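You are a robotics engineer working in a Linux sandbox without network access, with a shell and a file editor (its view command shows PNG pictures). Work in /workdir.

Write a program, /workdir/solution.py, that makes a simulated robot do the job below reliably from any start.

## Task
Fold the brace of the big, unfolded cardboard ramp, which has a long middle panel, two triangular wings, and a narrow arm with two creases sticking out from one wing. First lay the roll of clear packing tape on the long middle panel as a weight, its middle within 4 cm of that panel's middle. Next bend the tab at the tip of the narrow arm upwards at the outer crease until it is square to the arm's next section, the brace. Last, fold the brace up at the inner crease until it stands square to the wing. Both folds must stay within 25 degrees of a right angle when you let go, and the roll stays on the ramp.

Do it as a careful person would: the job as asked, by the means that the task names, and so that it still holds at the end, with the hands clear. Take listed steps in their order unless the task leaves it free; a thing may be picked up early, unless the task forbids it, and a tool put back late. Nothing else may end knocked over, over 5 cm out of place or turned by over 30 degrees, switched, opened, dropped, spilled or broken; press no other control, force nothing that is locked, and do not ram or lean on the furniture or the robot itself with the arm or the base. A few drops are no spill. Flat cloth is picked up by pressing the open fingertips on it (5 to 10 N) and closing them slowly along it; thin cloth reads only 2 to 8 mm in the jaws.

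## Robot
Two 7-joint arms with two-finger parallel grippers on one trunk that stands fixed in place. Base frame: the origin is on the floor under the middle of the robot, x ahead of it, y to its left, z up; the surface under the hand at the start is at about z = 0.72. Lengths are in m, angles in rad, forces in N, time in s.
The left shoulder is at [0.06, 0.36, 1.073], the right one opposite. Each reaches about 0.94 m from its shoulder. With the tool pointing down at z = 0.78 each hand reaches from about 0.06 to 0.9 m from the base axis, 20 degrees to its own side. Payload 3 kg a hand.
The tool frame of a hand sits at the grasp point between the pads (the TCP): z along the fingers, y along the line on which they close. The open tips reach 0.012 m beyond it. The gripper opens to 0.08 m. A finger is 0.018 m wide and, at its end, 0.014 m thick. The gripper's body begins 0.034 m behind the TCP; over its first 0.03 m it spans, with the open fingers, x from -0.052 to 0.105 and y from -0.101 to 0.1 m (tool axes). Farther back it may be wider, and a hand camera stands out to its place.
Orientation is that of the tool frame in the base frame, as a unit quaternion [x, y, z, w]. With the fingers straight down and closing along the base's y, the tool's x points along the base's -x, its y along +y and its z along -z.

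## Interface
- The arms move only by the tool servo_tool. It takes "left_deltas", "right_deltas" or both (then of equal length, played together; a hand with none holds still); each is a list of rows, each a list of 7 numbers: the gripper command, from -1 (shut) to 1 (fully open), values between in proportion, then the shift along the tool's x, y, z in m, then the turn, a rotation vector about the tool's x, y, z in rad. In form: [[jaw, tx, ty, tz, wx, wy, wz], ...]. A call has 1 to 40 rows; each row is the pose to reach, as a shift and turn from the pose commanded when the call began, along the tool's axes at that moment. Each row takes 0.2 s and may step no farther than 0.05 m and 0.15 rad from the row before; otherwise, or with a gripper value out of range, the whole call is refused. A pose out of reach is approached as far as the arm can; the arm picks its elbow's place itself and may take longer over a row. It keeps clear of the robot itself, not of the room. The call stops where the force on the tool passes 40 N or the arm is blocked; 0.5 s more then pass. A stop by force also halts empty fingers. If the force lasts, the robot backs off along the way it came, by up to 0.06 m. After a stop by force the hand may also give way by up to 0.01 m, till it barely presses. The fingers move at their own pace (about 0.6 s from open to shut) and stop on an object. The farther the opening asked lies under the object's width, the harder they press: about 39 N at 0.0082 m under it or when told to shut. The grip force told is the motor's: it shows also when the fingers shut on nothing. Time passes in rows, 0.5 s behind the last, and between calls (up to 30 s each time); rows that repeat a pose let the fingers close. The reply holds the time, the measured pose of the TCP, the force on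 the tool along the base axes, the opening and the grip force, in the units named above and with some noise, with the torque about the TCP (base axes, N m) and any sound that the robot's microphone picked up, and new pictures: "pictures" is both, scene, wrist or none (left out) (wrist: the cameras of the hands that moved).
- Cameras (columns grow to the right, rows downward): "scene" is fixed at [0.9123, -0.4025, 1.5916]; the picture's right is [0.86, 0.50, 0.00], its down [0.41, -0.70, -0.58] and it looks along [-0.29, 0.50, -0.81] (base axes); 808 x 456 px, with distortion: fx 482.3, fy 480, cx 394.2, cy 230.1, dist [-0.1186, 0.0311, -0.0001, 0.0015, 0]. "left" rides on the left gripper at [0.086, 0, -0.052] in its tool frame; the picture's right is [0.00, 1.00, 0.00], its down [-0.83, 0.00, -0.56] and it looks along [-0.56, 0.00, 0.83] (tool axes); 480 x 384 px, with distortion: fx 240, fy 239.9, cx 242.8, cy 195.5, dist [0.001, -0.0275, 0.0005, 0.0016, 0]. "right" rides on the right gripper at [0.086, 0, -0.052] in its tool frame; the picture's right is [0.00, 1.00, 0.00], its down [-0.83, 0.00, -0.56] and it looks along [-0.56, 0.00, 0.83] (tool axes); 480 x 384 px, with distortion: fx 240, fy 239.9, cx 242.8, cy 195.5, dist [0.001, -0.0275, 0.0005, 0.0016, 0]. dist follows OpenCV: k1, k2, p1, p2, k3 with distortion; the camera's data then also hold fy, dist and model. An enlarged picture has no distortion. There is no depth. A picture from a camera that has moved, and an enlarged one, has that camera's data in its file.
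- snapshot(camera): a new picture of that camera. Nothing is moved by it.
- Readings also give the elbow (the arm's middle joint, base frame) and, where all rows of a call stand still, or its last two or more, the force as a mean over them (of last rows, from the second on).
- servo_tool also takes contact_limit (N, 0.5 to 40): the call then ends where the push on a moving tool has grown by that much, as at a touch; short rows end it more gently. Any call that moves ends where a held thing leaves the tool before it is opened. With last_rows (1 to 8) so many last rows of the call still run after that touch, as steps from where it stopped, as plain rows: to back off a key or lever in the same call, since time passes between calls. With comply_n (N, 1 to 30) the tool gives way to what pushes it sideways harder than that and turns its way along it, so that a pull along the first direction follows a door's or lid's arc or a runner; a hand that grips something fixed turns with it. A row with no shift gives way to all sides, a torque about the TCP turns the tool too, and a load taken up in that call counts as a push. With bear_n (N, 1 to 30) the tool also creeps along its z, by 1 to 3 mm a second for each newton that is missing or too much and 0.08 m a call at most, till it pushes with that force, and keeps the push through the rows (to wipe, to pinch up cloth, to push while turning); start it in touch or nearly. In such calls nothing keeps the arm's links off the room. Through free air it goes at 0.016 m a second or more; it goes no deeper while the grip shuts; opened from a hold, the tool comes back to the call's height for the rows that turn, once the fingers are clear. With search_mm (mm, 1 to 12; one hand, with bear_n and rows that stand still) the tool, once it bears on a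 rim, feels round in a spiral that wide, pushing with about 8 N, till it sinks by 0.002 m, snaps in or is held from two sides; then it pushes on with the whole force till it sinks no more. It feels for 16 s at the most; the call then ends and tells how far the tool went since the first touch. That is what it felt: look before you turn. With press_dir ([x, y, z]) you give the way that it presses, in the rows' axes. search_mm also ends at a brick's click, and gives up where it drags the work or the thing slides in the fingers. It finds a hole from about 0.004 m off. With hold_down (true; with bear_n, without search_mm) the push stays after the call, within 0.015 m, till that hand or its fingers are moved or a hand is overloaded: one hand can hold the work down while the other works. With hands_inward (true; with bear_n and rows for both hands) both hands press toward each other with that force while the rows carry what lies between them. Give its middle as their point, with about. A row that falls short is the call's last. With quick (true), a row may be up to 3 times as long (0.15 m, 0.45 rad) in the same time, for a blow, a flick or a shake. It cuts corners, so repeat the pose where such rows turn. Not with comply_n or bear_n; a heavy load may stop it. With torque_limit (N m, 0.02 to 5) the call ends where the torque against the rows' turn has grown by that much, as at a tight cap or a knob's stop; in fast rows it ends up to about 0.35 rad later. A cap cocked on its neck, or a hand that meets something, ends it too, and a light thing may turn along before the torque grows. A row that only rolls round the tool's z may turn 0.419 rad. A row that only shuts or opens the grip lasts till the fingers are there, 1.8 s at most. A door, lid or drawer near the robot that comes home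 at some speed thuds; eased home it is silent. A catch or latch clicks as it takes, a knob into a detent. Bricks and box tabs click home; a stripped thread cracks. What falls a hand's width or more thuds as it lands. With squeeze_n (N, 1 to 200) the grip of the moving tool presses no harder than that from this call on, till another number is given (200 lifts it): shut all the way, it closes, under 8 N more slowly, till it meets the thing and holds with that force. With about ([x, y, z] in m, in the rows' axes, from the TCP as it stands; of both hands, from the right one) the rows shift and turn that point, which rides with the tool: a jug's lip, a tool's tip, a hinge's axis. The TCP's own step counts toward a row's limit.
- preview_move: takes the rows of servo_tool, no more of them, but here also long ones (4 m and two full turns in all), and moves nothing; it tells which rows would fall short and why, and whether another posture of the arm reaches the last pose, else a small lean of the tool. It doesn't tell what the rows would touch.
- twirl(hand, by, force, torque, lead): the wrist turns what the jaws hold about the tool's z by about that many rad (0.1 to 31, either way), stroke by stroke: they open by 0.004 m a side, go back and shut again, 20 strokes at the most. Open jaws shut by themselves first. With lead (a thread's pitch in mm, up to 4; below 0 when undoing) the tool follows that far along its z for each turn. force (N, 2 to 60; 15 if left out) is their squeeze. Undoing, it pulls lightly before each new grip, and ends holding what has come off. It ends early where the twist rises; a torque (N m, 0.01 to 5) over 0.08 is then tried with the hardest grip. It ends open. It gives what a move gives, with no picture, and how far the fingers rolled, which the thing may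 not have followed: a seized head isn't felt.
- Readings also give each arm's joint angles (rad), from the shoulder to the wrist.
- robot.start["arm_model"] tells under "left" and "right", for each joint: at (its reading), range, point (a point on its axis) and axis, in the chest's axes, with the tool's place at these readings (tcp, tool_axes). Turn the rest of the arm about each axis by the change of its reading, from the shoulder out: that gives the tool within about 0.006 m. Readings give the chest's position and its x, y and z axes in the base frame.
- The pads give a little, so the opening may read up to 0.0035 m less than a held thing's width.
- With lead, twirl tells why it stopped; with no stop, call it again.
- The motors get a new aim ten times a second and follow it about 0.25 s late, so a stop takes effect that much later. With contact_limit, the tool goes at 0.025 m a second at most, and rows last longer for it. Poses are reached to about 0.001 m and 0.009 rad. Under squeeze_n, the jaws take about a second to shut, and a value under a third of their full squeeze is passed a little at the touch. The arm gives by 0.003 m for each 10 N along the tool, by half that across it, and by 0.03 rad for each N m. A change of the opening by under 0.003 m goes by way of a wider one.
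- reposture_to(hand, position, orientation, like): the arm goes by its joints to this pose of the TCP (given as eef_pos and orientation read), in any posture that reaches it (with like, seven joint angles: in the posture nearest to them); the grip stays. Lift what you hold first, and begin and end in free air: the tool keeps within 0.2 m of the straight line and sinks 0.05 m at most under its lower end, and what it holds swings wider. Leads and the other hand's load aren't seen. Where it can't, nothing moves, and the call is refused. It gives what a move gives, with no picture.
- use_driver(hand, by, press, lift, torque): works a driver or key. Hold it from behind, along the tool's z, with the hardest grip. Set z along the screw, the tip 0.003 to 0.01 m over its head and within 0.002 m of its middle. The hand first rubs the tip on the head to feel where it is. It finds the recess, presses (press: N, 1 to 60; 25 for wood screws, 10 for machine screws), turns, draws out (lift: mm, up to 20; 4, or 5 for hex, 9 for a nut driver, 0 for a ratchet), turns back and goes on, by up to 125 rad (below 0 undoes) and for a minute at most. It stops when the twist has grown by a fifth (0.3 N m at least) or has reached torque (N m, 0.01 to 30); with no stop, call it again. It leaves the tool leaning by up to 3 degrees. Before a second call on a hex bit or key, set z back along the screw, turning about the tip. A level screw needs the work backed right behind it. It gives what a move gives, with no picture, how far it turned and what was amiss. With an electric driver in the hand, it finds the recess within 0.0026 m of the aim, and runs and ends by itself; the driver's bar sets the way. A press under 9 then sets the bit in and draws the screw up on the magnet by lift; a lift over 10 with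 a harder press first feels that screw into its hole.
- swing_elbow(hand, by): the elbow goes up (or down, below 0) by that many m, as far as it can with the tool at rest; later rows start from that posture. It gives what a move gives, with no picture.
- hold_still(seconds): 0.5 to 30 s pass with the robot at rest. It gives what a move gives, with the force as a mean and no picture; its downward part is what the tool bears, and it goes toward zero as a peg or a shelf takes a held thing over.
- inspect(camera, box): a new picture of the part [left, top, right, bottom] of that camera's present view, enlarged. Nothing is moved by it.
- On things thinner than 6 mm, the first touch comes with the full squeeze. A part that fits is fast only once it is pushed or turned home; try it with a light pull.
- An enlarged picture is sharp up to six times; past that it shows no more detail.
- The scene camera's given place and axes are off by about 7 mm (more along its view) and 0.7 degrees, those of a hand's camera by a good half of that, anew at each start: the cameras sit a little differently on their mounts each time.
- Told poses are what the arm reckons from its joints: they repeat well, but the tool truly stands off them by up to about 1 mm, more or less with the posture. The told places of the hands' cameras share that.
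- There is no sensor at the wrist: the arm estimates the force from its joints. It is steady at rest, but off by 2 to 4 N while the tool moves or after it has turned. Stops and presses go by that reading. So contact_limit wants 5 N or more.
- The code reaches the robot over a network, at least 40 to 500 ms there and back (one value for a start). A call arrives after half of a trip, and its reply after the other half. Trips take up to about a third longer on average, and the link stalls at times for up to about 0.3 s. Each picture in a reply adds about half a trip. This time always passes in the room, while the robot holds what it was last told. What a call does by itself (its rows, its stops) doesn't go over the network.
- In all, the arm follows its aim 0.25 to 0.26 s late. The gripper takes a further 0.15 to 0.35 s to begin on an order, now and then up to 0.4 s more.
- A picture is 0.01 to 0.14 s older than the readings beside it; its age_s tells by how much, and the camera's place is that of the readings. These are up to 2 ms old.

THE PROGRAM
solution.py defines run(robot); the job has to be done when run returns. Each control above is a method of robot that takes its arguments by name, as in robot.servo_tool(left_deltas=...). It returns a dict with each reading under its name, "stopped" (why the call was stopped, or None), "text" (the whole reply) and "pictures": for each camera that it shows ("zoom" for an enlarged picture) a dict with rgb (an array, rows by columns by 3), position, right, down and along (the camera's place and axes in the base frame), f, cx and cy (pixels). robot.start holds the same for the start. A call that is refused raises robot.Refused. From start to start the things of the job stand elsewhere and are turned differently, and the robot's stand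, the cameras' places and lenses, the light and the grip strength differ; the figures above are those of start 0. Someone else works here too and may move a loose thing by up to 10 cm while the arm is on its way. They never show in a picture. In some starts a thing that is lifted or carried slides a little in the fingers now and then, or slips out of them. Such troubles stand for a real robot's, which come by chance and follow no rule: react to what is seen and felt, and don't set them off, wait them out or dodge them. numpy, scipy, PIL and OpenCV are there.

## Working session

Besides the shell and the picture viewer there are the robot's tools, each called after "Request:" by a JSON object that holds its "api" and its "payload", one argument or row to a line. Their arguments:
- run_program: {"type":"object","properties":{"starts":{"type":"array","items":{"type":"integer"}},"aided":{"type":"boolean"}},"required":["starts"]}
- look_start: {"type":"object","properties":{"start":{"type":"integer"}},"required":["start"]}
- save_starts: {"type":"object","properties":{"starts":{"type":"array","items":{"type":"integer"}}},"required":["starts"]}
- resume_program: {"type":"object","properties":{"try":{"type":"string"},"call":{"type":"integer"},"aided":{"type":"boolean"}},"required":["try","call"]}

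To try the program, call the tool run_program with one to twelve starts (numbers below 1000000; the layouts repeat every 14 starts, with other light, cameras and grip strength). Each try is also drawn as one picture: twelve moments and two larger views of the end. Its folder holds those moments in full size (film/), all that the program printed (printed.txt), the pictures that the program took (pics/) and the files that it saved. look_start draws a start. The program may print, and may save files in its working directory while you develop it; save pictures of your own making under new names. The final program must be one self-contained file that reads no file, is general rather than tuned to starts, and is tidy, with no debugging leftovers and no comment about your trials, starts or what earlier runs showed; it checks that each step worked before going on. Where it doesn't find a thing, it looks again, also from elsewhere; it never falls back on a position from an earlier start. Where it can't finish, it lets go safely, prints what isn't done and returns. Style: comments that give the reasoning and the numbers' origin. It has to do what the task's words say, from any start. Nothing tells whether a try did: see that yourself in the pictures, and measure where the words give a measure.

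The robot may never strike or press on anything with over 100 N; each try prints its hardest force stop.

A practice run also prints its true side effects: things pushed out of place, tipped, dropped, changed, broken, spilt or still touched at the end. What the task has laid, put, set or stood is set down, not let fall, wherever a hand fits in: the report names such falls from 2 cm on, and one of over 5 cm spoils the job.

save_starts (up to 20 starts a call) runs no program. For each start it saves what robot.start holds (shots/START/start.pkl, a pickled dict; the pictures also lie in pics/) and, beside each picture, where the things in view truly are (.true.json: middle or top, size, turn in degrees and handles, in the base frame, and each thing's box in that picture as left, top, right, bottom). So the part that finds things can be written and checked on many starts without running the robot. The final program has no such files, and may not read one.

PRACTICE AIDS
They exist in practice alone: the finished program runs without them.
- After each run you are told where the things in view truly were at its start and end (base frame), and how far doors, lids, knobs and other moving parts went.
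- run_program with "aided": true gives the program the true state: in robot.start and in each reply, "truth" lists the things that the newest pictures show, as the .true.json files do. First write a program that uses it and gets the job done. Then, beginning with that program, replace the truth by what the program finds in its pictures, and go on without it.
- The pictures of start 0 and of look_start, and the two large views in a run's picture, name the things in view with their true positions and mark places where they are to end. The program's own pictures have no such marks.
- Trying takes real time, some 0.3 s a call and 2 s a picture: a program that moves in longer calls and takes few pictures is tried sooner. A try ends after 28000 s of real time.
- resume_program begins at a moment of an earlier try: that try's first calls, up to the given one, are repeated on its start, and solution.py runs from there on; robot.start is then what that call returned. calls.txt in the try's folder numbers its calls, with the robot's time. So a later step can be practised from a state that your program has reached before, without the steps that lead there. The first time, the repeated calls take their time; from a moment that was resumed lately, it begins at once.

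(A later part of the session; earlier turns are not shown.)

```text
truly, parts that move: brace tab turns from 0 (shut) to 90 (open) degrees: 24 at the start, 23.9 to 90.9 on the way, 90.5 at the end; ramp brace turns from 0 (shut) to 90 (open) degrees: 16.8 at the start, 16.6 to 83.5 on the way, 83.5 at the end; tape machine cover turns from 0 (shut) to 105 (open) degrees: -0 at the start, -0 to -0 on the way, -0 at the end; plain ramp side turns from 0 (shut) to 90 (open) degrees: -0 at the start, -0 to -0 on the way, 0 at the end; braced ramp side turns from 0 (shut) to 90 (open) degrees: 0 at the start, 0 to 0 on the way, 0 at the end; tape machine lever turns from 0 (shut) to 65 (open) degrees: -0 at the start, -0 to -0 on the way, -0 at the end; glue gun switch slides from 0 (shut) to 7 (open) mm: 0 at the start, 0 to 0 on the way, 0 at the end; glue stick in the gun slides from 0 (shut) to 55 (open) mm: 0 at the start, 0 to 0 on the way, 0 at the end
Roll 39.2 cm from the panel's middle, tab at 23, brace at 17 degrees.
Roll 9.9 cm from the panel's middle, tab at 24, brace at 17 degrees.
Roll 0.5 cm from the panel's middle, tab at 22, brace at 18 degrees.
Roll 0.5 cm from the panel's middle, tab at 89, brace at 19 degrees.
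Roll 0.5 cm from the panel's middle, tab at 88, brace at 84 degrees.
Done.

start 233: the program ran to its end; ended at 222 s after 104 calls; force stops 0; side effects: none; picture: runs/019_start233/film.png
truly, at the start (base frame, m): packing tape roll middle [0.719, -0.185, 0.744], turned 78.0 degrees; cardboard ramp middle [0.655, 0.212, 0.736], turned -83.0 degrees; brace tab middle [0.533, -0.108, 0.8], turned to 24.0 degrees (shut 0.0, open 90.0); ramp brace middle [0.522, -0.022, 0.75], turned to 16.8 degrees (shut 0.0, open 90.0); tape machine cover middle [0.413, -0.405, 0.799], turned to -0.0 degrees (shut 0.0, open 105.0); pencil middle [0.48, -0.265, 0.724], turned 7.0 degrees; tape machine middle [0.458, -0.405, 0.76], turned -90.0 degrees; loose tape end middle [0.666, -0.233, 0.744], turned to 0.0 degrees (shut -12.0, open 100.0); tape machine lever middle [0.468, -0.495, 0.833], turned to -0.0 degrees (shut 0.0, open 65.0); cardboard strip middle [0.625, -0.285, 0.722], turned 3.0 degrees; plain ramp side middle [0.604, 0.289, 0.733], turned to -0.0 degrees (shut 0.0, open 90.0); golf ball middle [0.649, -0.342, 0.745], turned -90.0 degrees; cutting board middle [0.53, 0.151, 0.726], turned -88.0 degrees; braced ramp side middle [0.586, 0.111, 0.734], turned to 0.0 degrees (shut 0.0, open 90.0); golf ball middle [0.662, -0.388, 0.745], turned -90.0 degrees; tub lid middle [0.655, -0.365, 0.729], turned -90.0 degrees
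truly, at the end (base frame, m): packing tape roll middle [0.656, 0.209, 0.762], turned 112.0 degrees; cardboard ramp middle [0.657, 0.21, 0.736], turned -83.0 degrees; brace tab middle [0.513, 0.068, 0.84], turned to 89.0 degrees (shut 0.0, open 90.0); ramp brace middle [0.518, 0.017, 0.786], turned to 84.9 degrees (shut 0.0, open 90.0); tape machine lever middle [0.468, -0.495, 0.833], turned to -0.0 degrees (shut 0.0, open 65.0); tape machine cover middle [0.413, -0.405, 0.799], turned to -0.0 degrees (shut 0.0, open 105.0); glue gun switch middle [0.461, -0.628, 0.83], slid to 0.0 (shut 0.0, open 0.007); tape machine middle [0.458, -0.405, 0.76], turned -90.0 degrees; loose tape end middle [0.64, 0.14, 0.762], turned to 0.9 degrees (shut -12.0, open 100.0); hot glue gun middle [0.478, -0.6, 0.774], turned 60.0 degrees; plain ramp side middle [0.607, 0.288, 0.733], turned to 0.0 degrees (shut 0.0, open 90.0); glue stick in the gun middle [0.433, -0.677, 0.825], slid to 0.0 (shut 0.0, open 0.055); braced ramp side middle [0.587, 0.11, 0.734], turned to 0.0 degrees (shut 0.0, open 90.0); glue gun trigger middle [0.472, -0.61, 0.763], turned to -0.0 degrees (shut 0.0, open 20.0); cutting board middle [0.53, 0.151, 0.726], turned -88.0 degrees; steel ruler middle [0.506, 0.358, 0.721], turned -180.0 degrees
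truly, parts that move: brace tab turns from 0 (shut) to 90 (open) degrees: 24 at the start, 22.5 to 92.6 on the way, 89 at the end; ramp brace turns from 0 (shut) to 90 (open) degrees: 16.8 at the start, 15.5 to 84.9 on the way, 84.9 at the end; tape machine cover turns from 0 (shut) to 105 (open) degrees: -0 at the start, -0 to -0 on the way, -0 at the end; loose tape end turns from -12 (shut) to 100 (open) degrees: 0 at the start, -0.1 to 0.9 on the way, 0.9 at the end; tape machine lever turns from 0 (shut) to 65 (open) degrees: -0 at the start, -0 to -0 on the way, -0 at the end; plain ramp side turns from 0 (shut) to 90 (open) degrees: -0 at the start, -0 to -0 on the way, 0 at the end; braced ramp side turns from 0 (shut) to 90 (open) degrees: 0 at the start, 0 to 0 on the way, 0 at the end; glue gun switch slides from 0 (shut) to 7 (open) mm: 0 at the start, 0 to 0 on the way, 0 at the end
Roll 40.2 cm from the panel's middle, tab at 23, brace at 17 degrees.
Roll 9.6 cm from the panel's middle, tab at 22, brace at 18 degrees.
The fingers did not get round the roll's wall; trying another place on it.
Roll 9.8 cm from the panel's middle, tab at 22, brace at 18 degrees.
Roll 0.0 cm from the panel's middle, tab at 22, brace at 18 degrees.
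Roll 0.4 cm from the panel's middle, tab at 91, brace at 17 degrees.
Roll 0.1 cm from the panel's middle, tab at 86, brace at 85 degrees.
Done.

start 234: the program ran to its end; ended at 167 s after 70 calls; force stops 0; side effects: none; picture: runs/019_start234/film.png
truly, at the start (base frame, m): packing tape roll middle [0.75, -0.154, 0.744], turned 103.0 degrees; cardboard ramp middle [0.655, 0.162, 0.736], turned -83.0 degrees; brace tab middle [0.533, -0.158, 0.8], turned to 24.0 degrees (shut 0.0, open 90.0); ramp brace middle [0.522, -0.072, 0.75], turned to 16.8 degrees (shut 0.0, open 90.0); braced ramp side middle [0.586, 0.061, 0.734], turned to 0.0 degrees (shut 0.0, open 90.0); cutting board middle [0.53, 0.101, 0.726], turned -88.0 degrees; plain ramp side middle [0.604, 0.239, 0.733], turned to -0.0 degrees (shut 0.0, open 90.0); tape machine cover middle [0.413, -0.455, 0.799], turned to -0.0 degrees (shut 0.0, open 105.0); tape machine lever middle [0.468, -0.545, 0.833], turned to -0.0 degrees (shut 0.0, open 65.0); part-used tape roll middle [0.411, -0.455, 0.764], turned -60.0 degrees; pencil middle [0.48, -0.315, 0.724], turned 7.0 degrees; tape machine middle [0.458, -0.455, 0.76], turned -90.0 degrees; steel ruler middle [0.506, 0.308, 0.721], turned -180.0 degrees; golf ball middle [0.649, -0.392, 0.745], turned -90.0 degrees; cardboard strip middle [0.625, -0.335, 0.722], turned 3.0 degrees; golf ball middle [0.662, -0.438, 0.745], turned -90.0 degrees
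truly, at the end (base frame, m): packing tape roll middle [0.665, 0.163, 0.762], turned 128.0 degrees; cardboard ramp middle [0.661, 0.162, 0.736], turned -84.0 degrees; brace tab middle [0.515, 0.021, 0.841], turned to 89.3 degrees (shut 0.0, open 90.0); ramp brace middle [0.519, -0.029, 0.786], turned to 84.3 degrees (shut 0.0, open 90.0); tape machine lever middle [0.468, -0.545, 0.833], turned to -0.0 degrees (shut 0.0, open 65.0); tape machine cover middle [0.413, -0.455, 0.799], turned to -0.0 degrees (shut 0.0, open 105.0); part-used tape roll middle [0.411, -0.455, 0.764], turned -60.0 degrees; tape machine middle [0.458, -0.455, 0.76], turned -90.0 degrees; loose tape end middle [0.668, 0.092, 0.762], turned to 0.1 degrees (shut -12.0, open 100.0); plain ramp side middle [0.612, 0.24, 0.733], turned to 0.0 degrees (shut 0.0, open 90.0); glue gun switch middle [0.461, -0.678, 0.83], slid to 0.0 (shut 0.0, open 0.007); braced ramp side middle [0.59, 0.063, 0.734], turned to 0.0 degrees (shut 0.0, open 90.0); cutting board middle [0.53, 0.101, 0.726], turned -88.0 degrees; pencil middle [0.48, -0.315, 0.724], turned 7.0 degrees; hot glue gun middle [0.478, -0.65, 0.774], turned 60.0 degrees; steel ruler middle [0.506, 0.308, 0.721], turned -180.0 degrees
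truly, parts that move: brace tab turns from 0 (shut) to 90 (open) degrees: 24 at the start, 22.5 to 91.2 on the way, 89.3 at the end; ramp brace turns from 0 (shut) to 90 (open) degrees: 16.8 at the start, 16 to 84.3 on the way, 84.3 at the end; braced ramp side turns from 0 (shut) to 90 (open) degrees: 0 at the start, 0 to 0.2 on the way, 0 at the end; plain ramp side turns from 0 (shut) to 90 (open) degrees: -0 at the start, -0 to -0 on the way, 0 at the end; tape machine cover turns from 0 (shut) to 105 (open) degrees: -0 at the start, -0 to -0 on the way, -0 at the end; tape machine lever turns from 0 (shut) to 65 (open) degrees: -0 at the start, -0 to -0 on the way, -0 at the end; glue gun switch slides from 0 (shut) to 7 (open) mm: 0 at the start, 0 to 0 on the way, 0 at the end; glue gun trigger turns from 0 (shut) to 20 (open) degrees: -0 at the start, -0 to -0 on the way, -0 at the end
Roll 32.9 cm from the panel's middle, tab at 23, brace at 17 degrees.
Roll 0.7 cm from the panel's middle, tab at 23, brace at 17 degrees.
Roll 0.7 cm from the panel's middle, tab at 89, brace at 18 degrees.
Roll 0.7 cm from the panel's middle, tab at 87, brace at 84 degrees.
Done.

start 235: the program ran to its end; ended at 258 s after 107 calls; force stops 0; side effects: none; picture: runs/019_start235/film.png
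truly, at the start (base frame, m): packing tape roll middle [0.823, -0.133, 0.744], turned 2.0 degrees; cardboard ramp middle [0.705, 0.212, 0.736], turned -83.0 degrees; brace tab middle [0.583, -0.108, 0.8], turned to 24.0 degrees (shut 0.0, open 90.0); ramp brace middle [0.572, -0.022, 0.75], turned to 16.8 degrees (shut 0.0, open 90.0); plain ramp side middle [0.654, 0.289, 0.733], turned to -0.0 degrees (shut 0.0, open 90.0); braced ramp side middle [0.636, 0.111, 0.734], turned to 0.0 degrees (shut 0.0, open 90.0); cutting board middle [0.58, 0.151, 0.726], turned -88.0 degrees; tape machine cover middle [0.463, -0.405, 0.799], turned to -0.0 degrees (shut 0.0, open 105.0); steel ruler middle [0.556, 0.358, 0.721], turned -180.0 degrees; tape machine lever middle [0.518, -0.495, 0.833], turned to -0.0 degrees (shut 0.0, open 65.0); pencil middle [0.53, -0.265, 0.724], turned 7.0 degrees; tape machine middle [0.508, -0.405, 0.76], turned -90.0 degrees; golf ball middle [0.699, -0.342, 0.745], turned -90.0 degrees; part-used tape roll middle [0.461, -0.405, 0.764], turned -60.0 degrees; cardboard strip middle [0.675, -0.285, 0.722], turned 3.0 degrees; golf ball middle [0.712, -0.388, 0.745], turned -90.0 degrees
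truly, at the end (base frame, m): packing tape roll middle [0.705, 0.216, 0.762], turned 29.0 degrees; cardboard ramp middle [0.705, 0.214, 0.736], turned -83.0 degrees; brace tab middle [0.562, 0.07, 0.84], turned to 91.1 degrees (shut 0.0, open 90.0); ramp brace middle [0.567, 0.02, 0.786], turned to 83.5 degrees (shut 0.0, open 90.0); tape machine lever middle [0.518, -0.495, 0.833], turned to -0.0 degrees (shut 0.0, open 65.0); tape machine cover middle [0.463, -0.405, 0.799], turned to -0.0 degrees (shut 0.0, open 105.0); part-used tape roll middle [0.461, -0.405, 0.764], turned -60.0 degrees; loose tape end middle [0.634, 0.223, 0.762], turned to 0.2 degrees (shut -12.0, open 100.0); glue gun switch middle [0.511, -0.628, 0.83], slid to 0.0 (shut 0.0, open 0.007); tape machine middle [0.508, -0.405, 0.76], turned -90.0 degrees; plain ramp side middle [0.656, 0.292, 0.733], turned to 0.0 degrees (shut 0.0, open 90.0); hot glue gun middle [0.528, -0.6, 0.774], turned 60.0 degrees; glue stick in the gun middle [0.483, -0.677, 0.825], slid to 0.0 (shut 0.0, open 0.055); cutting board middle [0.58, 0.151, 0.726], turned -88.0 degrees; braced ramp side middle [0.636, 0.114, 0.734], turned to 0.0 degrees (shut 0.0, open 90.0); glue gun trigger middle [0.522, -0.61, 0.763], turned to -0.0 degrees (shut 0.0, open 20.0)
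truly, parts that move: brace tab turns from 0 (shut) to 90 (open) degrees: 24 at the start, 21.2 to 91.4 on the way, 91.1 at the end; ramp brace turns from 0 (shut) to 90 (open) degrees: 16.8 at the start, 16.4 to 83.7 on the way, 83.5 at the end; plain ramp side turns from 0 (shut) to 90 (open) degrees: -0 at the start, -0 to -0 on the way, 0 at the end; braced ramp side turns from 0 (shut) to 90 (open) degrees: 0 at the start, 0 to 0 on the way, 0 at the end; tape machine cover turns from 0 (shut) to 105 (open) degrees: -0 at the start, -0 to -0 on the way, -0 at the end; tape machine lever turns from 0 (shut) to 65 (open) degrees: -0 at the start, -0 to -0 on the way, -0 at the end; glue gun switch slides from 0 (shut) to 7 (open) mm: 0 at the start, 0 to 0 on the way, 0 at the end; glue stick in the gun slides from 0 (shut) to 55 (open) mm: 0 at the start, 0 to 0 on the way, 0 at the end
Roll 36.5 cm from the panel's middle, tab at 23, brace at 17 degrees.
Roll 9.9 cm from the panel's middle, tab at 23, brace at 17 degrees.
The roll slipped out of the fingers.
Roll 5.1 cm from the panel's middle, tab at 22, brace at 18 degrees.
Roll 0.5 cm from the panel's middle, tab at 22, brace at 18 degrees.
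Roll 0.4 cm from the panel's middle, tab at 90, brace at 18 degrees.
Roll 0.5 cm from the panel's middle, tab at 90, brace at 83 degrees.
Done.
```

```bash
cd /workdir; cmp solution.py runs/019_start235/solution.py && echo "same as the file that ran"; cmp solution.py dev/final_v3.py && echo "same as saved copy"; grep -n -i -e debug -e truth -e 'open(' -e pickle -e probe -e 'start [0-9]' solution.py; awk 'length>120{print FNR" long"}' solution.py; wc solution.py; ls runs/019_start235 runs/019_start235/film; grep -c . runs/019_start235/calls.txt
```

```text
same as the file that ran
same as saved copy
  790  5252 39834 solution.py
runs/019_start235:
calls.txt
film
film.png
pics
printed.txt
solution.py

runs/019_start235/film:
00_0s.png
01_25s.png
02_38s.png
03_56s.png
04_71s.png
05_91s.png
06_113s.png
07_137s.png
08_163s.png
09_194s.png
10_231s.png
11_258s.png
107
```

View /workdir/runs/019_start235/film.png

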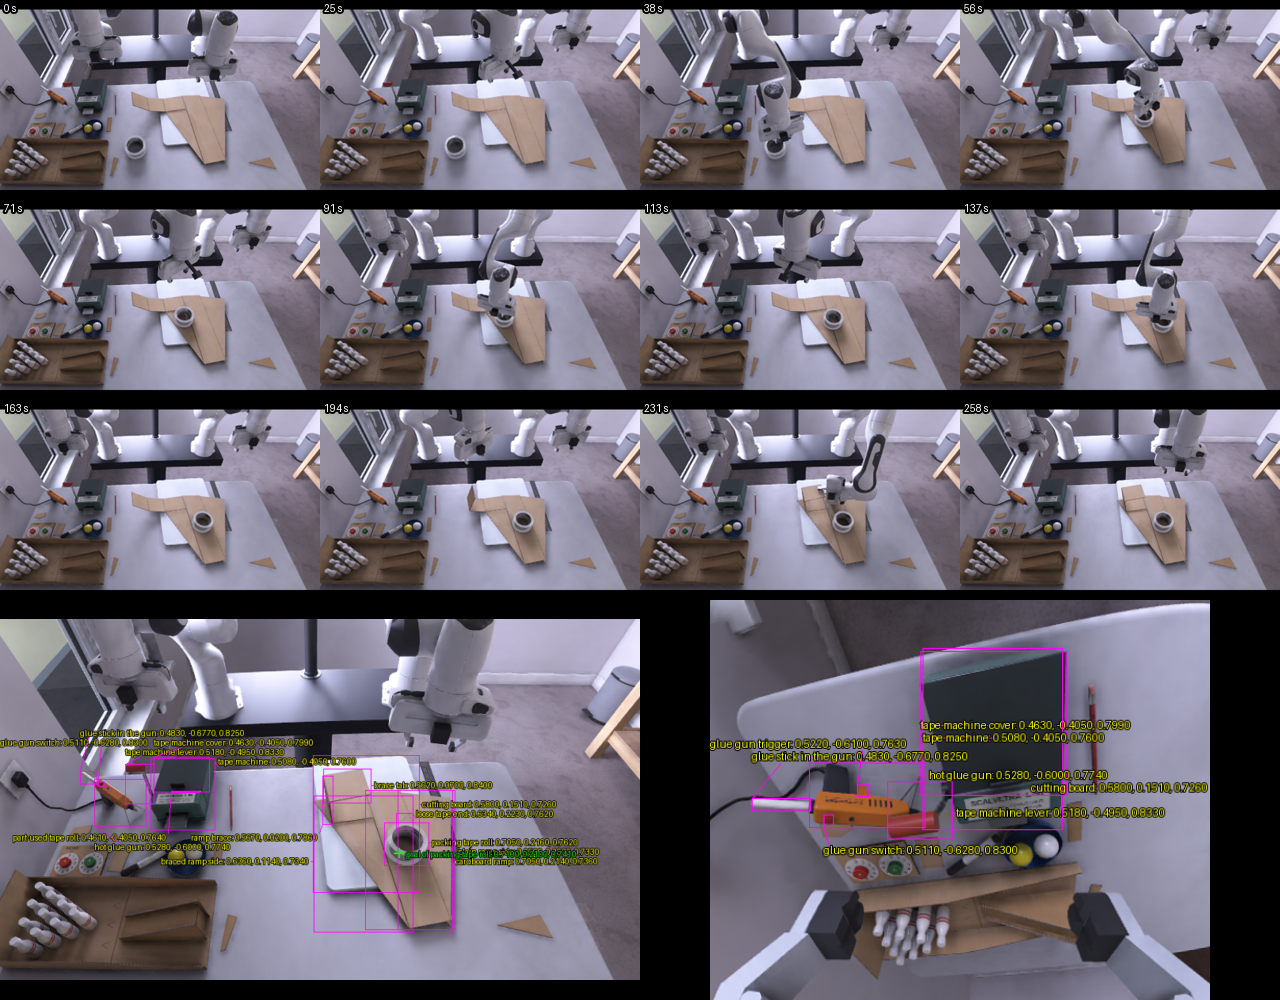

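Request:
{"api": "run_program", "payload": {
  "starts": [236,237,238,239,240,241,242,243,244,245,246,247]
}}

```text
start 236: the program ran to its end; ended at 224 s after 104 calls; force stops 0; side effects: none; picture: runs/020_start236/film.png
truly, at the start (base frame, m): packing tape roll middle [0.845, -0.174, 0.744], turned 76.0 degrees; cardboard ramp middle [0.755, 0.212, 0.736], turned -83.0 degrees; brace tab middle [0.633, -0.108, 0.8], turned to 24.0 degrees (shut 0.0, open 90.0); ramp brace middle [0.622, -0.022, 0.75], turned to 16.8 degrees (shut 0.0, open 90.0); cutting board middle [0.63, 0.151, 0.726], turned -88.0 degrees; braced ramp side middle [0.686, 0.111, 0.734], turned to 0.0 degrees (shut 0.0, open 90.0); plain ramp side middle [0.704, 0.289, 0.733], turned to -0.0 degrees (shut 0.0, open 90.0); tape machine cover middle [0.513, -0.405, 0.799], turned to -0.0 degrees (shut 0.0, open 105.0); tape machine lever middle [0.568, -0.495, 0.833], turned to -0.0 degrees (shut 0.0, open 65.0); steel ruler middle [0.606, 0.358, 0.721], turned -180.0 degrees; tape machine middle [0.558, -0.405, 0.76], turned -90.0 degrees; pencil middle [0.58, -0.265, 0.724], turned 7.0 degrees; golf ball middle [0.749, -0.342, 0.745], turned -90.0 degrees; part-used tape roll middle [0.511, -0.405, 0.764], turned -60.0 degrees; cardboard strip middle [0.725, -0.285, 0.722], turned 3.0 degrees; loose tape end middle [0.791, -0.22, 0.744], turned to 0.0 degrees (shut -12.0, open 100.0)
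truly, at the end (base frame, m): packing tape roll middle [0.755, 0.21, 0.762], turned 106.0 degrees; cardboard ramp middle [0.755, 0.211, 0.736], turned -83.0 degrees; brace tab middle [0.611, 0.067, 0.84], turned to 90.2 degrees (shut 0.0, open 90.0); ramp brace middle [0.617, 0.017, 0.786], turned to 84.0 degrees (shut 0.0, open 90.0); tape machine lever middle [0.568, -0.495, 0.833], turned to -0.0 degrees (shut 0.0, open 65.0); tape machine cover middle [0.513, -0.405, 0.799], turned to -0.0 degrees (shut 0.0, open 105.0); part-used tape roll middle [0.511, -0.405, 0.764], turned -60.0 degrees; loose tape end middle [0.731, 0.143, 0.762], turned to -0.1 degrees (shut -12.0, open 100.0); glue gun switch middle [0.561, -0.628, 0.83], slid to 0.0 (shut 0.0, open 0.007); tape machine middle [0.558, -0.405, 0.76], turned -90.0 degrees; plain ramp side middle [0.705, 0.288, 0.733], turned to 0.0 degrees (shut 0.0, open 90.0); cutting board middle [0.63, 0.151, 0.726], turned -88.0 degrees; braced ramp side middle [0.686, 0.11, 0.734], turned to 0.0 degrees (shut 0.0, open 90.0); glue stick in the gun middle [0.533, -0.677, 0.825], slid to 0.0 (shut 0.0, open 0.055); hot glue gun middle [0.578, -0.6, 0.774], turned 60.0 degrees; glue gun trigger middle [0.572, -0.61, 0.763], turned to -0.0 degrees (shut 0.0, open 20.0)
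truly, parts that move: brace tab turns from 0 (shut) to 90 (open) degrees: 24 at the start, 23.4 to 92.2 on the way, 90.2 at the end; ramp brace turns from 0 (shut) to 90 (open) degrees: 16.8 at the start, 14.8 to 84 on the way, 84 at the end; braced ramp side turns from 0 (shut) to 90 (open) degrees: 0 at the start, 0 to 0 on the way, 0 at the end; plain ramp side turns from 0 (shut) to 90 (open) degrees: -0 at the start, -0 to -0 on the way, 0 at the end; tape machine cover turns from 0 (shut) to 105 (open) degrees: -0 at the start, -0 to -0 on the way, -0 at the end; tape machine lever turns from 0 (shut) to 65 (open) degrees: -0 at the start, -0 to -0 on the way, -0 at the end; loose tape end turns from -12 (shut) to 100 (open) degrees: 0 at the start, -0.5 to 0.3 on the way, -0.1 at the end; glue gun switch slides from 0 (shut) to 7 (open) mm: 0 at the start, 0 to 0 on the way, 0 at the end
Roll 39.7 cm from the panel's middle, tab at 23, brace at 17 degrees.
Roll 9.7 cm from the panel's middle, tab at 23, brace at 17 degrees.
The fingers did not get round the roll's wall; trying another place on it.
Roll 9.8 cm from the panel's middle, tab at 23, brace at 17 degrees.
Roll 0.2 cm from the panel's middle, tab at 22, brace at 17 degrees.
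Roll 0.5 cm from the panel's middle, tab at 90, brace at 17 degrees.
Roll 0.2 cm from the panel's middle, tab at 88, brace at 84 degrees.
Done.

start 237: the program ran to its end; ended at 194 s after 89 calls; force stops 0; side effects: none; picture: runs/020_start237/film.png
truly, at the start (base frame, m): packing tape roll middle [0.726, -0.234, 0.744], turned 114.0 degrees; cardboard ramp middle [0.655, 0.162, 0.736], turned -83.0 degrees; brace tab middle [0.533, -0.158, 0.8], turned to 24.0 degrees (shut 0.0, open 90.0); ramp brace middle [0.522, -0.072, 0.75], turned to 16.8 degrees (shut 0.0, open 90.0); tape machine cover middle [0.413, -0.455, 0.799], turned to -0.0 degrees (shut 0.0, open 105.0); tape machine lever middle [0.468, -0.545, 0.833], turned to -0.0 degrees (shut 0.0, open 65.0); cutting board middle [0.53, 0.102, 0.726], turned -87.0 degrees; plain ramp side middle [0.604, 0.239, 0.733], turned to -0.0 degrees (shut 0.0, open 90.0); braced ramp side middle [0.586, 0.062, 0.734], turned to 0.0 degrees (shut 0.0, open 90.0); tape machine middle [0.458, -0.455, 0.76], turned -90.0 degrees; steel ruler middle [0.506, 0.308, 0.721], turned -179.0 degrees; pencil middle [0.48, -0.315, 0.724], turned 7.0 degrees; golf ball middle [0.649, -0.392, 0.745], turned -90.0 degrees; cardboard strip middle [0.625, -0.335, 0.722], turned 3.0 degrees; golf ball middle [0.662, -0.438, 0.745], turned -90.0 degrees; tub lid middle [0.655, -0.415, 0.729], turned -90.0 degrees
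truly, at the end (base frame, m): packing tape roll middle [0.656, 0.162, 0.762], turned 143.0 degrees; cardboard ramp middle [0.653, 0.162, 0.736], turned -83.0 degrees; brace tab middle [0.511, 0.018, 0.84], turned to 88.8 degrees (shut 0.0, open 90.0); ramp brace middle [0.517, -0.033, 0.786], turned to 85.1 degrees (shut 0.0, open 90.0); tape machine lever middle [0.468, -0.545, 0.833], turned to -0.0 degrees (shut 0.0, open 65.0); tape machine cover middle [0.413, -0.455, 0.799], turned to -0.0 degrees (shut 0.0, open 105.0); tape machine middle [0.458, -0.455, 0.76], turned -90.0 degrees; loose tape end middle [0.672, 0.097, 0.762], turned to -10.5 degrees (shut -12.0, open 100.0); plain ramp side middle [0.602, 0.239, 0.733], turned to 0.0 degrees (shut 0.0, open 90.0); glue gun switch middle [0.462, -0.678, 0.83], slid to 0.0 (shut 0.0, open 0.007); cutting board middle [0.529, 0.102, 0.726], turned -88.0 degrees; braced ramp side middle [0.585, 0.061, 0.734], turned to 0.0 degrees (shut 0.0, open 90.0); pencil middle [0.48, -0.315, 0.724], turned 7.0 degrees; hot glue gun middle [0.478, -0.65, 0.774], turned 60.0 degrees; steel ruler middle [0.506, 0.308, 0.721], turned -179.0 degrees; glue gun trigger middle [0.472, -0.66, 0.763], turned to -0.0 degrees (shut 0.0, open 20.0)
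truly, parts that move: brace tab turns from 0 (shut) to 90 (open) degrees: 24 at the start, 22.8 to 92.2 on the way, 88.8 at the end; ramp brace turns from 0 (shut) to 90 (open) degrees: 16.8 at the start, 16 to 85.1 on the way, 85.1 at the end; tape machine cover turns from 0 (shut) to 105 (open) degrees: -0 at the start, -0 to -0 on the way, -0 at the end; tape machine lever turns from 0 (shut) to 65 (open) degrees: -0 at the start, -0 to -0 on the way, -0 at the end; plain ramp side turns from 0 (shut) to 90 (open) degrees: -0 at the start, -0 to -0 on the way, 0 at the end; braced ramp side turns from 0 (shut) to 90 (open) degrees: 0 at the start, 0 to 0.1 on the way, 0 at the end; glue gun switch slides from 0 (shut) to 7 (open) mm: 0 at the start, 0 to 0 on the way, 0 at the end; glue gun trigger turns from 0 (shut) to 20 (open) degrees: -0 at the start, -0 to -0 on the way, -0 at the end
Roll 40.4 cm from the panel's middle, tab at 24, brace at 17 degrees.
The roll slipped out of the fingers.
Roll 26.1 cm from the panel's middle, tab at 23, brace at 17 degrees.
Roll 0.5 cm from the panel's middle, tab at 22, brace at 18 degrees.
Roll 0.6 cm from the panel's middle, tab at 91, brace at 18 degrees.
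Roll 0.6 cm from the panel's middle, tab at 87, brace at 85 degrees.
Done.

start 238: the program ran to its end; ended at 199 s after 90 calls; force stops 0; side effects: none; picture: runs/020_start238/film.png
truly, at the start (base frame, m): packing tape roll middle [0.817, -0.09, 0.744], turned -96.0 degrees; cardboard ramp middle [0.755, 0.212, 0.736], turned -83.0 degrees; brace tab middle [0.633, -0.108, 0.8], turned to 24.0 degrees (shut 0.0, open 90.0); ramp brace middle [0.622, -0.022, 0.75], turned to 16.8 degrees (shut 0.0, open 90.0); tape machine cover middle [0.513, -0.405, 0.799], turned to -0.0 degrees (shut 0.0, open 105.0); braced ramp side middle [0.686, 0.111, 0.734], turned to 0.0 degrees (shut 0.0, open 90.0); cutting board middle [0.63, 0.151, 0.726], turned -88.0 degrees; plain ramp side middle [0.704, 0.289, 0.733], turned to -0.0 degrees (shut 0.0, open 90.0); pencil middle [0.58, -0.265, 0.724], turned 7.0 degrees; tape machine lever middle [0.568, -0.495, 0.833], turned to -0.0 degrees (shut 0.0, open 65.0); tape machine middle [0.558, -0.405, 0.76], turned -90.0 degrees; golf ball middle [0.749, -0.342, 0.745], turned -90.0 degrees; part-used tape roll middle [0.511, -0.405, 0.764], turned -60.0 degrees; cardboard strip middle [0.725, -0.285, 0.722], turned 3.0 degrees; golf ball middle [0.762, -0.388, 0.745], turned -90.0 degrees; steel ruler middle [0.606, 0.358, 0.721], turned -180.0 degrees
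truly, at the end (base frame, m): packing tape roll middle [0.758, 0.21, 0.762], turned -75.0 degrees; cardboard ramp middle [0.757, 0.211, 0.736], turned -84.0 degrees; brace tab middle [0.613, 0.069, 0.84], turned to 89.7 degrees (shut 0.0, open 90.0); ramp brace middle [0.618, 0.019, 0.786], turned to 84.3 degrees (shut 0.0, open 90.0); tape machine lever middle [0.568, -0.495, 0.833], turned to -0.0 degrees (shut 0.0, open 65.0); tape machine cover middle [0.513, -0.405, 0.799], turned to -0.0 degrees (shut 0.0, open 105.0); part-used tape roll middle [0.511, -0.405, 0.764], turned -60.0 degrees; loose tape end middle [0.782, 0.277, 0.762], turned to -0.1 degrees (shut -12.0, open 100.0); glue gun switch middle [0.561, -0.628, 0.83], slid to 0.0 (shut 0.0, open 0.007); tape machine middle [0.558, -0.405, 0.76], turned -90.0 degrees; plain ramp side middle [0.708, 0.289, 0.733], turned to 0.0 degrees (shut 0.0, open 90.0); cutting board middle [0.63, 0.151, 0.726], turned -88.0 degrees; braced ramp side middle [0.687, 0.112, 0.734], turned to 0.0 degrees (shut 0.0, open 90.0); glue stick in the gun middle [0.533, -0.677, 0.825], slid to 0.0 (shut 0.0, open 0.055); hot glue gun middle [0.578, -0.6, 0.774], turned 60.0 degrees; steel ruler middle [0.606, 0.358, 0.721], turned -180.0 degrees
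truly, parts that move: brace tab turns from 0 (shut) to 90 (open) degrees: 24 at the start, 23 to 90.8 on the way, 89.7 at the end; ramp brace turns from 0 (shut) to 90 (open) degrees: 16.8 at the start, 16.3 to 84.3 on the way, 84.3 at the end; tape machine cover turns from 0 (shut) to 105 (open) degrees: -0 at the start, -0 to -0 on the way, -0 at the end; braced ramp side turns from 0 (shut) to 90 (open) degrees: 0 at the start, 0 to 0 on the way, 0 at the end; plain ramp side turns from 0 (shut) to 90 (open) degrees: -0 at the start, -0 to -0 on the way, 0 at the end; tape machine lever turns from 0 (shut) to 65 (open) degrees: -0 at the start, -0 to -0 on the way, -0 at the end; glue gun switch slides from 0 (shut) to 7 (open) mm: 0 at the start, 0 to 0 on the way, 0 at the end; glue stick in the gun slides from 0 (shut) to 55 (open) mm: 0 at the start, 0 to 0 on the way, 0 at the end
Roll 30.8 cm from the panel's middle, tab at 23, brace at 17 degrees.
Roll 9.8 cm from the panel's middle, tab at 23, brace at 17 degrees.
Roll 0.1 cm from the panel's middle, tab at 23, brace at 17 degrees.
Roll 0.3 cm from the panel's middle, tab at 89, brace at 19 degrees.
Roll 0.0 cm from the panel's middle, tab at 87, brace at 84 degrees.
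Done.

start 239: the program ran to its end; ended at 192 s after 86 calls; force stops 0; side effects: none; picture: runs/020_start239/film.png
truly, at the start (base frame, m): packing tape roll middle [0.68, -0.05, 0.744], turned -98.0 degrees; cardboard ramp middle [0.655, 0.262, 0.736], turned -83.0 degrees; brace tab middle [0.533, -0.058, 0.8], turned to 24.0 degrees (shut 0.0, open 90.0); ramp brace middle [0.522, 0.028, 0.75], turned to 16.8 degrees (shut 0.0, open 90.0); tape machine cover middle [0.413, -0.355, 0.799], turned to -0.0 degrees (shut 0.0, open 105.0); pencil middle [0.48, -0.215, 0.724], turned 7.0 degrees; golf ball middle [0.649, -0.292, 0.745], turned -90.0 degrees; tape machine lever middle [0.468, -0.445, 0.833], turned to -0.0 degrees (shut 0.0, open 65.0); cardboard strip middle [0.625, -0.235, 0.722], turned 3.0 degrees; tape machine middle [0.458, -0.355, 0.76], turned -90.0 degrees; part-used tape roll middle [0.411, -0.355, 0.764], turned -60.0 degrees; golf ball middle [0.662, -0.338, 0.745], turned -90.0 degrees; tub lid middle [0.655, -0.315, 0.729], turned -90.0 degrees; braced ramp side middle [0.586, 0.161, 0.734], turned to 0.0 degrees (shut 0.0, open 90.0); cutting board middle [0.53, 0.201, 0.726], turned -88.0 degrees; plain ramp side middle [0.604, 0.339, 0.733], turned to -0.0 degrees (shut 0.0, open 90.0)
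truly, at the end (base frame, m): packing tape roll middle [0.656, 0.258, 0.762], turned -71.0 degrees; cardboard ramp middle [0.658, 0.26, 0.736], turned -83.0 degrees; brace tab middle [0.513, 0.12, 0.84], turned to 88.0 degrees (shut 0.0, open 90.0); ramp brace middle [0.519, 0.068, 0.786], turned to 86.1 degrees (shut 0.0, open 90.0); tape machine lever middle [0.468, -0.445, 0.833], turned to -0.0 degrees (shut 0.0, open 65.0); glue gun switch middle [0.462, -0.578, 0.83], slid to 0.0 (shut 0.0, open 0.007); tape machine cover middle [0.413, -0.355, 0.799], turned to -0.0 degrees (shut 0.0, open 105.0); glue stick in the gun middle [0.433, -0.627, 0.825], slid to 0.0 (shut 0.0, open 0.055); hot glue gun middle [0.478, -0.55, 0.774], turned 60.0 degrees; part-used tape roll middle [0.411, -0.355, 0.764], turned -60.0 degrees; tape machine middle [0.458, -0.355, 0.76], turned -90.0 degrees; loose tape end middle [0.676, 0.327, 0.762], turned to 0.3 degrees (shut -12.0, open 100.0); glue gun trigger middle [0.472, -0.56, 0.763], turned to -0.0 degrees (shut 0.0, open 20.0); plain ramp side middle [0.608, 0.338, 0.733], turned to 0.0 degrees (shut 0.0, open 90.0); cutting board middle [0.53, 0.201, 0.726], turned -88.0 degrees; braced ramp side middle [0.588, 0.16, 0.734], turned to 0.0 degrees (shut 0.0, open 90.0)
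truly, parts that move: brace tab turns from 0 (shut) to 90 (open) degrees: 24 at the start, 22 to 90.8 on the way, 88 at the end; ramp brace turns from 0 (shut) to 90 (open) degrees: 16.8 at the start, 16.6 to 86.1 on the way, 86.1 at the end; tape machine cover turns from 0 (shut) to 105 (open) degrees: -0 at the start, -0 to -0 on the way, -0 at the end; tape machine lever turns from 0 (shut) to 65 (open) degrees: -0 at the start, -0 to -0 on the way, -0 at the end; braced ramp side turns from 0 (shut) to 90 (open) degrees: 0 at the start, 0 to 0 on the way, 0 at the end; plain ramp side turns from 0 (shut) to 90 (open) degrees: -0 at the start, -0 to -0 on the way, 0 at the end; glue stick in the gun slides from 0 (shut) to 55 (open) mm: 0 at the start, 0 to 0 on the way, 0 at the end; glue gun trigger turns from 0 (shut) to 20 (open) degrees: -0 at the start, -0 to -0 on the way, -0 at the end
Roll 31.2 cm from the panel's middle, tab at 24, brace at 16 degrees.
The roll is not where it was; looking again.
Roll 35.6 cm from the panel's middle, tab at 23, brace at 17 degrees.
Roll 0.3 cm from the panel's middle, tab at 23, brace at 17 degrees.
Roll 0.2 cm from the panel's middle, tab at 90, brace at 18 degrees.
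Roll 0.2 cm from the panel's middle, tab at 86, brace at 86 degrees.
Done.

start 240: the program ran to its end; ended at 199 s after 90 calls; force stops 0; side effects: none; picture: runs/020_start240/film.png
truly, at the start (base frame, m): packing tape roll middle [0.785, -0.129, 0.744], turned 174.0 degrees; cardboard ramp middle [0.705, 0.212, 0.736], turned -83.0 degrees; brace tab middle [0.583, -0.108, 0.8], turned to 24.0 degrees (shut 0.0, open 90.0); ramp brace middle [0.572, -0.022, 0.75], turned to 16.8 degrees (shut 0.0, open 90.0); plain ramp side middle [0.654, 0.289, 0.733], turned to -0.0 degrees (shut 0.0, open 90.0); tape machine cover middle [0.463, -0.405, 0.799], turned to -0.0 degrees (shut 0.0, open 105.0); pencil middle [0.53, -0.265, 0.724], turned 7.0 degrees; cutting board middle [0.58, 0.152, 0.726], turned -87.0 degrees; braced ramp side middle [0.636, 0.112, 0.734], turned to 0.0 degrees (shut 0.0, open 90.0); steel ruler middle [0.556, 0.358, 0.721], turned -179.0 degrees; tape machine lever middle [0.518, -0.495, 0.833], turned to -0.0 degrees (shut 0.0, open 65.0); tape machine middle [0.508, -0.405, 0.76], turned -90.0 degrees; cardboard strip middle [0.675, -0.285, 0.722], turned 3.0 degrees; golf ball middle [0.699, -0.342, 0.745], turned -90.0 degrees; golf ball middle [0.712, -0.388, 0.745], turned -90.0 degrees; tub lid middle [0.705, -0.365, 0.729], turned -90.0 degrees
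truly, at the end (base frame, m): packing tape roll middle [0.704, 0.211, 0.762], turned -155.0 degrees; cardboard ramp middle [0.703, 0.212, 0.736], turned -83.0 degrees; brace tab middle [0.56, 0.067, 0.84], turned to 89.8 degrees (shut 0.0, open 90.0); ramp brace middle [0.566, 0.017, 0.786], turned to 84.3 degrees (shut 0.0, open 90.0); tape machine lever middle [0.518, -0.495, 0.833], turned to -0.0 degrees (shut 0.0, open 65.0); tape machine cover middle [0.463, -0.405, 0.799], turned to -0.0 degrees (shut 0.0, open 105.0); glue gun switch middle [0.512, -0.628, 0.83], slid to 0.0 (shut 0.0, open 0.007); tape machine middle [0.508, -0.405, 0.76], turned -90.0 degrees; plain ramp side middle [0.652, 0.289, 0.733], turned to 0.0 degrees (shut 0.0, open 90.0); loose tape end middle [0.774, 0.199, 0.762], turned to 0.1 degrees (shut -12.0, open 100.0); hot glue gun middle [0.528, -0.6, 0.774], turned 60.0 degrees; glue stick in the gun middle [0.483, -0.677, 0.825], slid to 0.0 (shut 0.0, open 0.055); cutting board middle [0.58, 0.152, 0.726], turned -87.0 degrees; braced ramp side middle [0.635, 0.111, 0.734], turned to 0.0 degrees (shut 0.0, open 90.0); glue gun trigger middle [0.522, -0.61, 0.763], turned to -0.0 degrees (shut 0.0, open 20.0); steel ruler middle [0.556, 0.358, 0.721], turned -179.0 degrees
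truly, parts that move: brace tab turns from 0 (shut) to 90 (open) degrees: 24 at the start, 22.6 to 92.8 on the way, 89.8 at the end; ramp brace turns from 0 (shut) to 90 (open) degrees: 16.8 at the start, 15.3 to 84.3 on the way, 84.3 at the end; plain ramp side turns from 0 (shut) to 90 (open) degrees: -0 at the start, -0 to -0 on the way, 0 at the end; tape machine cover turns from 0 (shut) to 105 (open) degrees: -0 at the start, -0 to -0 on the way, -0 at the end; braced ramp side turns from 0 (shut) to 90 (open) degrees: 0 at the start, 0 to 0 on the way, 0 at the end; tape machine lever turns from 0 (shut) to 65 (open) degrees: -0 at the start, -0 to -0 on the way, -0 at the end; glue gun switch slides from 0 (shut) to 7 (open) mm: 0 at the start, 0 to 0 on the way, 0 at the end; glue stick in the gun slides from 0 (shut) to 55 (open) mm: 0 at the start, 0 to 0 on the way, 0 at the end
Roll 35.0 cm from the panel's middle, tab at 24, brace at 17 degrees.
Roll 9.7 cm from the panel's middle, tab at 23, brace at 17 degrees.
Roll 0.2 cm from the panel's middle, tab at 23, brace at 17 degrees.
Roll 0.6 cm from the panel's middle, tab at 91, brace at 17 degrees.
Roll 0.3 cm from the panel's middle, tab at 87, brace at 84 degrees.
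Done.

start 241: the program ran to its end; ended at 241 s after 121 calls; force stops 0; side effects: none; picture: runs/020_start241/film.png
truly, at the start (base frame, m): packing tape roll middle [0.81, -0.119, 0.744], turned -30.0 degrees; cardboard ramp middle [0.705, 0.212, 0.736], turned -83.0 degrees; brace tab middle [0.583, -0.108, 0.8], turned to 24.0 degrees (shut 0.0, open 90.0); ramp brace middle [0.572, -0.022, 0.75], turned to 16.8 degrees (shut 0.0, open 90.0); tape machine lever middle [0.518, -0.495, 0.833], turned to -0.0 degrees (shut 0.0, open 65.0); plain ramp side middle [0.654, 0.289, 0.733], turned to -0.0 degrees (shut 0.0, open 90.0); tape machine cover middle [0.463, -0.405, 0.799], turned to -0.0 degrees (shut 0.0, open 105.0); golf ball middle [0.699, -0.342, 0.745], turned -90.0 degrees; golf ball middle [0.712, -0.388, 0.745], turned -90.0 degrees; tape machine middle [0.508, -0.405, 0.76], turned -90.0 degrees; cardboard strip middle [0.675, -0.285, 0.722], turned 3.0 degrees; cutting board middle [0.58, 0.151, 0.726], turned -88.0 degrees; pencil middle [0.53, -0.265, 0.724], turned 7.0 degrees; steel ruler middle [0.556, 0.358, 0.721], turned -180.0 degrees; braced ramp side middle [0.636, 0.111, 0.734], turned to 0.0 degrees (shut 0.0, open 90.0); tub lid middle [0.705, -0.365, 0.729], turned -90.0 degrees
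truly, at the end (base frame, m): packing tape roll middle [0.707, 0.213, 0.762], turned -3.0 degrees; cardboard ramp middle [0.705, 0.213, 0.736], turned -83.0 degrees; brace tab middle [0.561, 0.071, 0.841], turned to 88.5 degrees (shut 0.0, open 90.0); ramp brace middle [0.567, 0.02, 0.786], turned to 85.2 degrees (shut 0.0, open 90.0); tape machine lever middle [0.518, -0.495, 0.833], turned to -0.0 degrees (shut 0.0, open 65.0); tape machine cover middle [0.463, -0.405, 0.799], turned to -0.0 degrees (shut 0.0, open 105.0); loose tape end middle [0.652, 0.258, 0.762], turned to -0.8 degrees (shut -12.0, open 100.0); glue gun switch middle [0.511, -0.628, 0.83], slid to 0.0 (shut 0.0, open 0.007); tape machine middle [0.508, -0.405, 0.76], turned -90.0 degrees; plain ramp side middle [0.655, 0.291, 0.733], turned to 0.0 degrees (shut 0.0, open 90.0); hot glue gun middle [0.528, -0.6, 0.774], turned 60.0 degrees; glue stick in the gun middle [0.483, -0.677, 0.825], slid to 0.0 (shut 0.0, open 0.055); cutting board middle [0.58, 0.151, 0.726], turned -88.0 degrees; braced ramp side middle [0.636, 0.113, 0.734], turned to 0.0 degrees (shut 0.0, open 90.0); glue gun trigger middle [0.522, -0.61, 0.763], turned to -0.0 degrees (shut 0.0, open 20.0); steel ruler middle [0.556, 0.358, 0.721], turned -180.0 degrees
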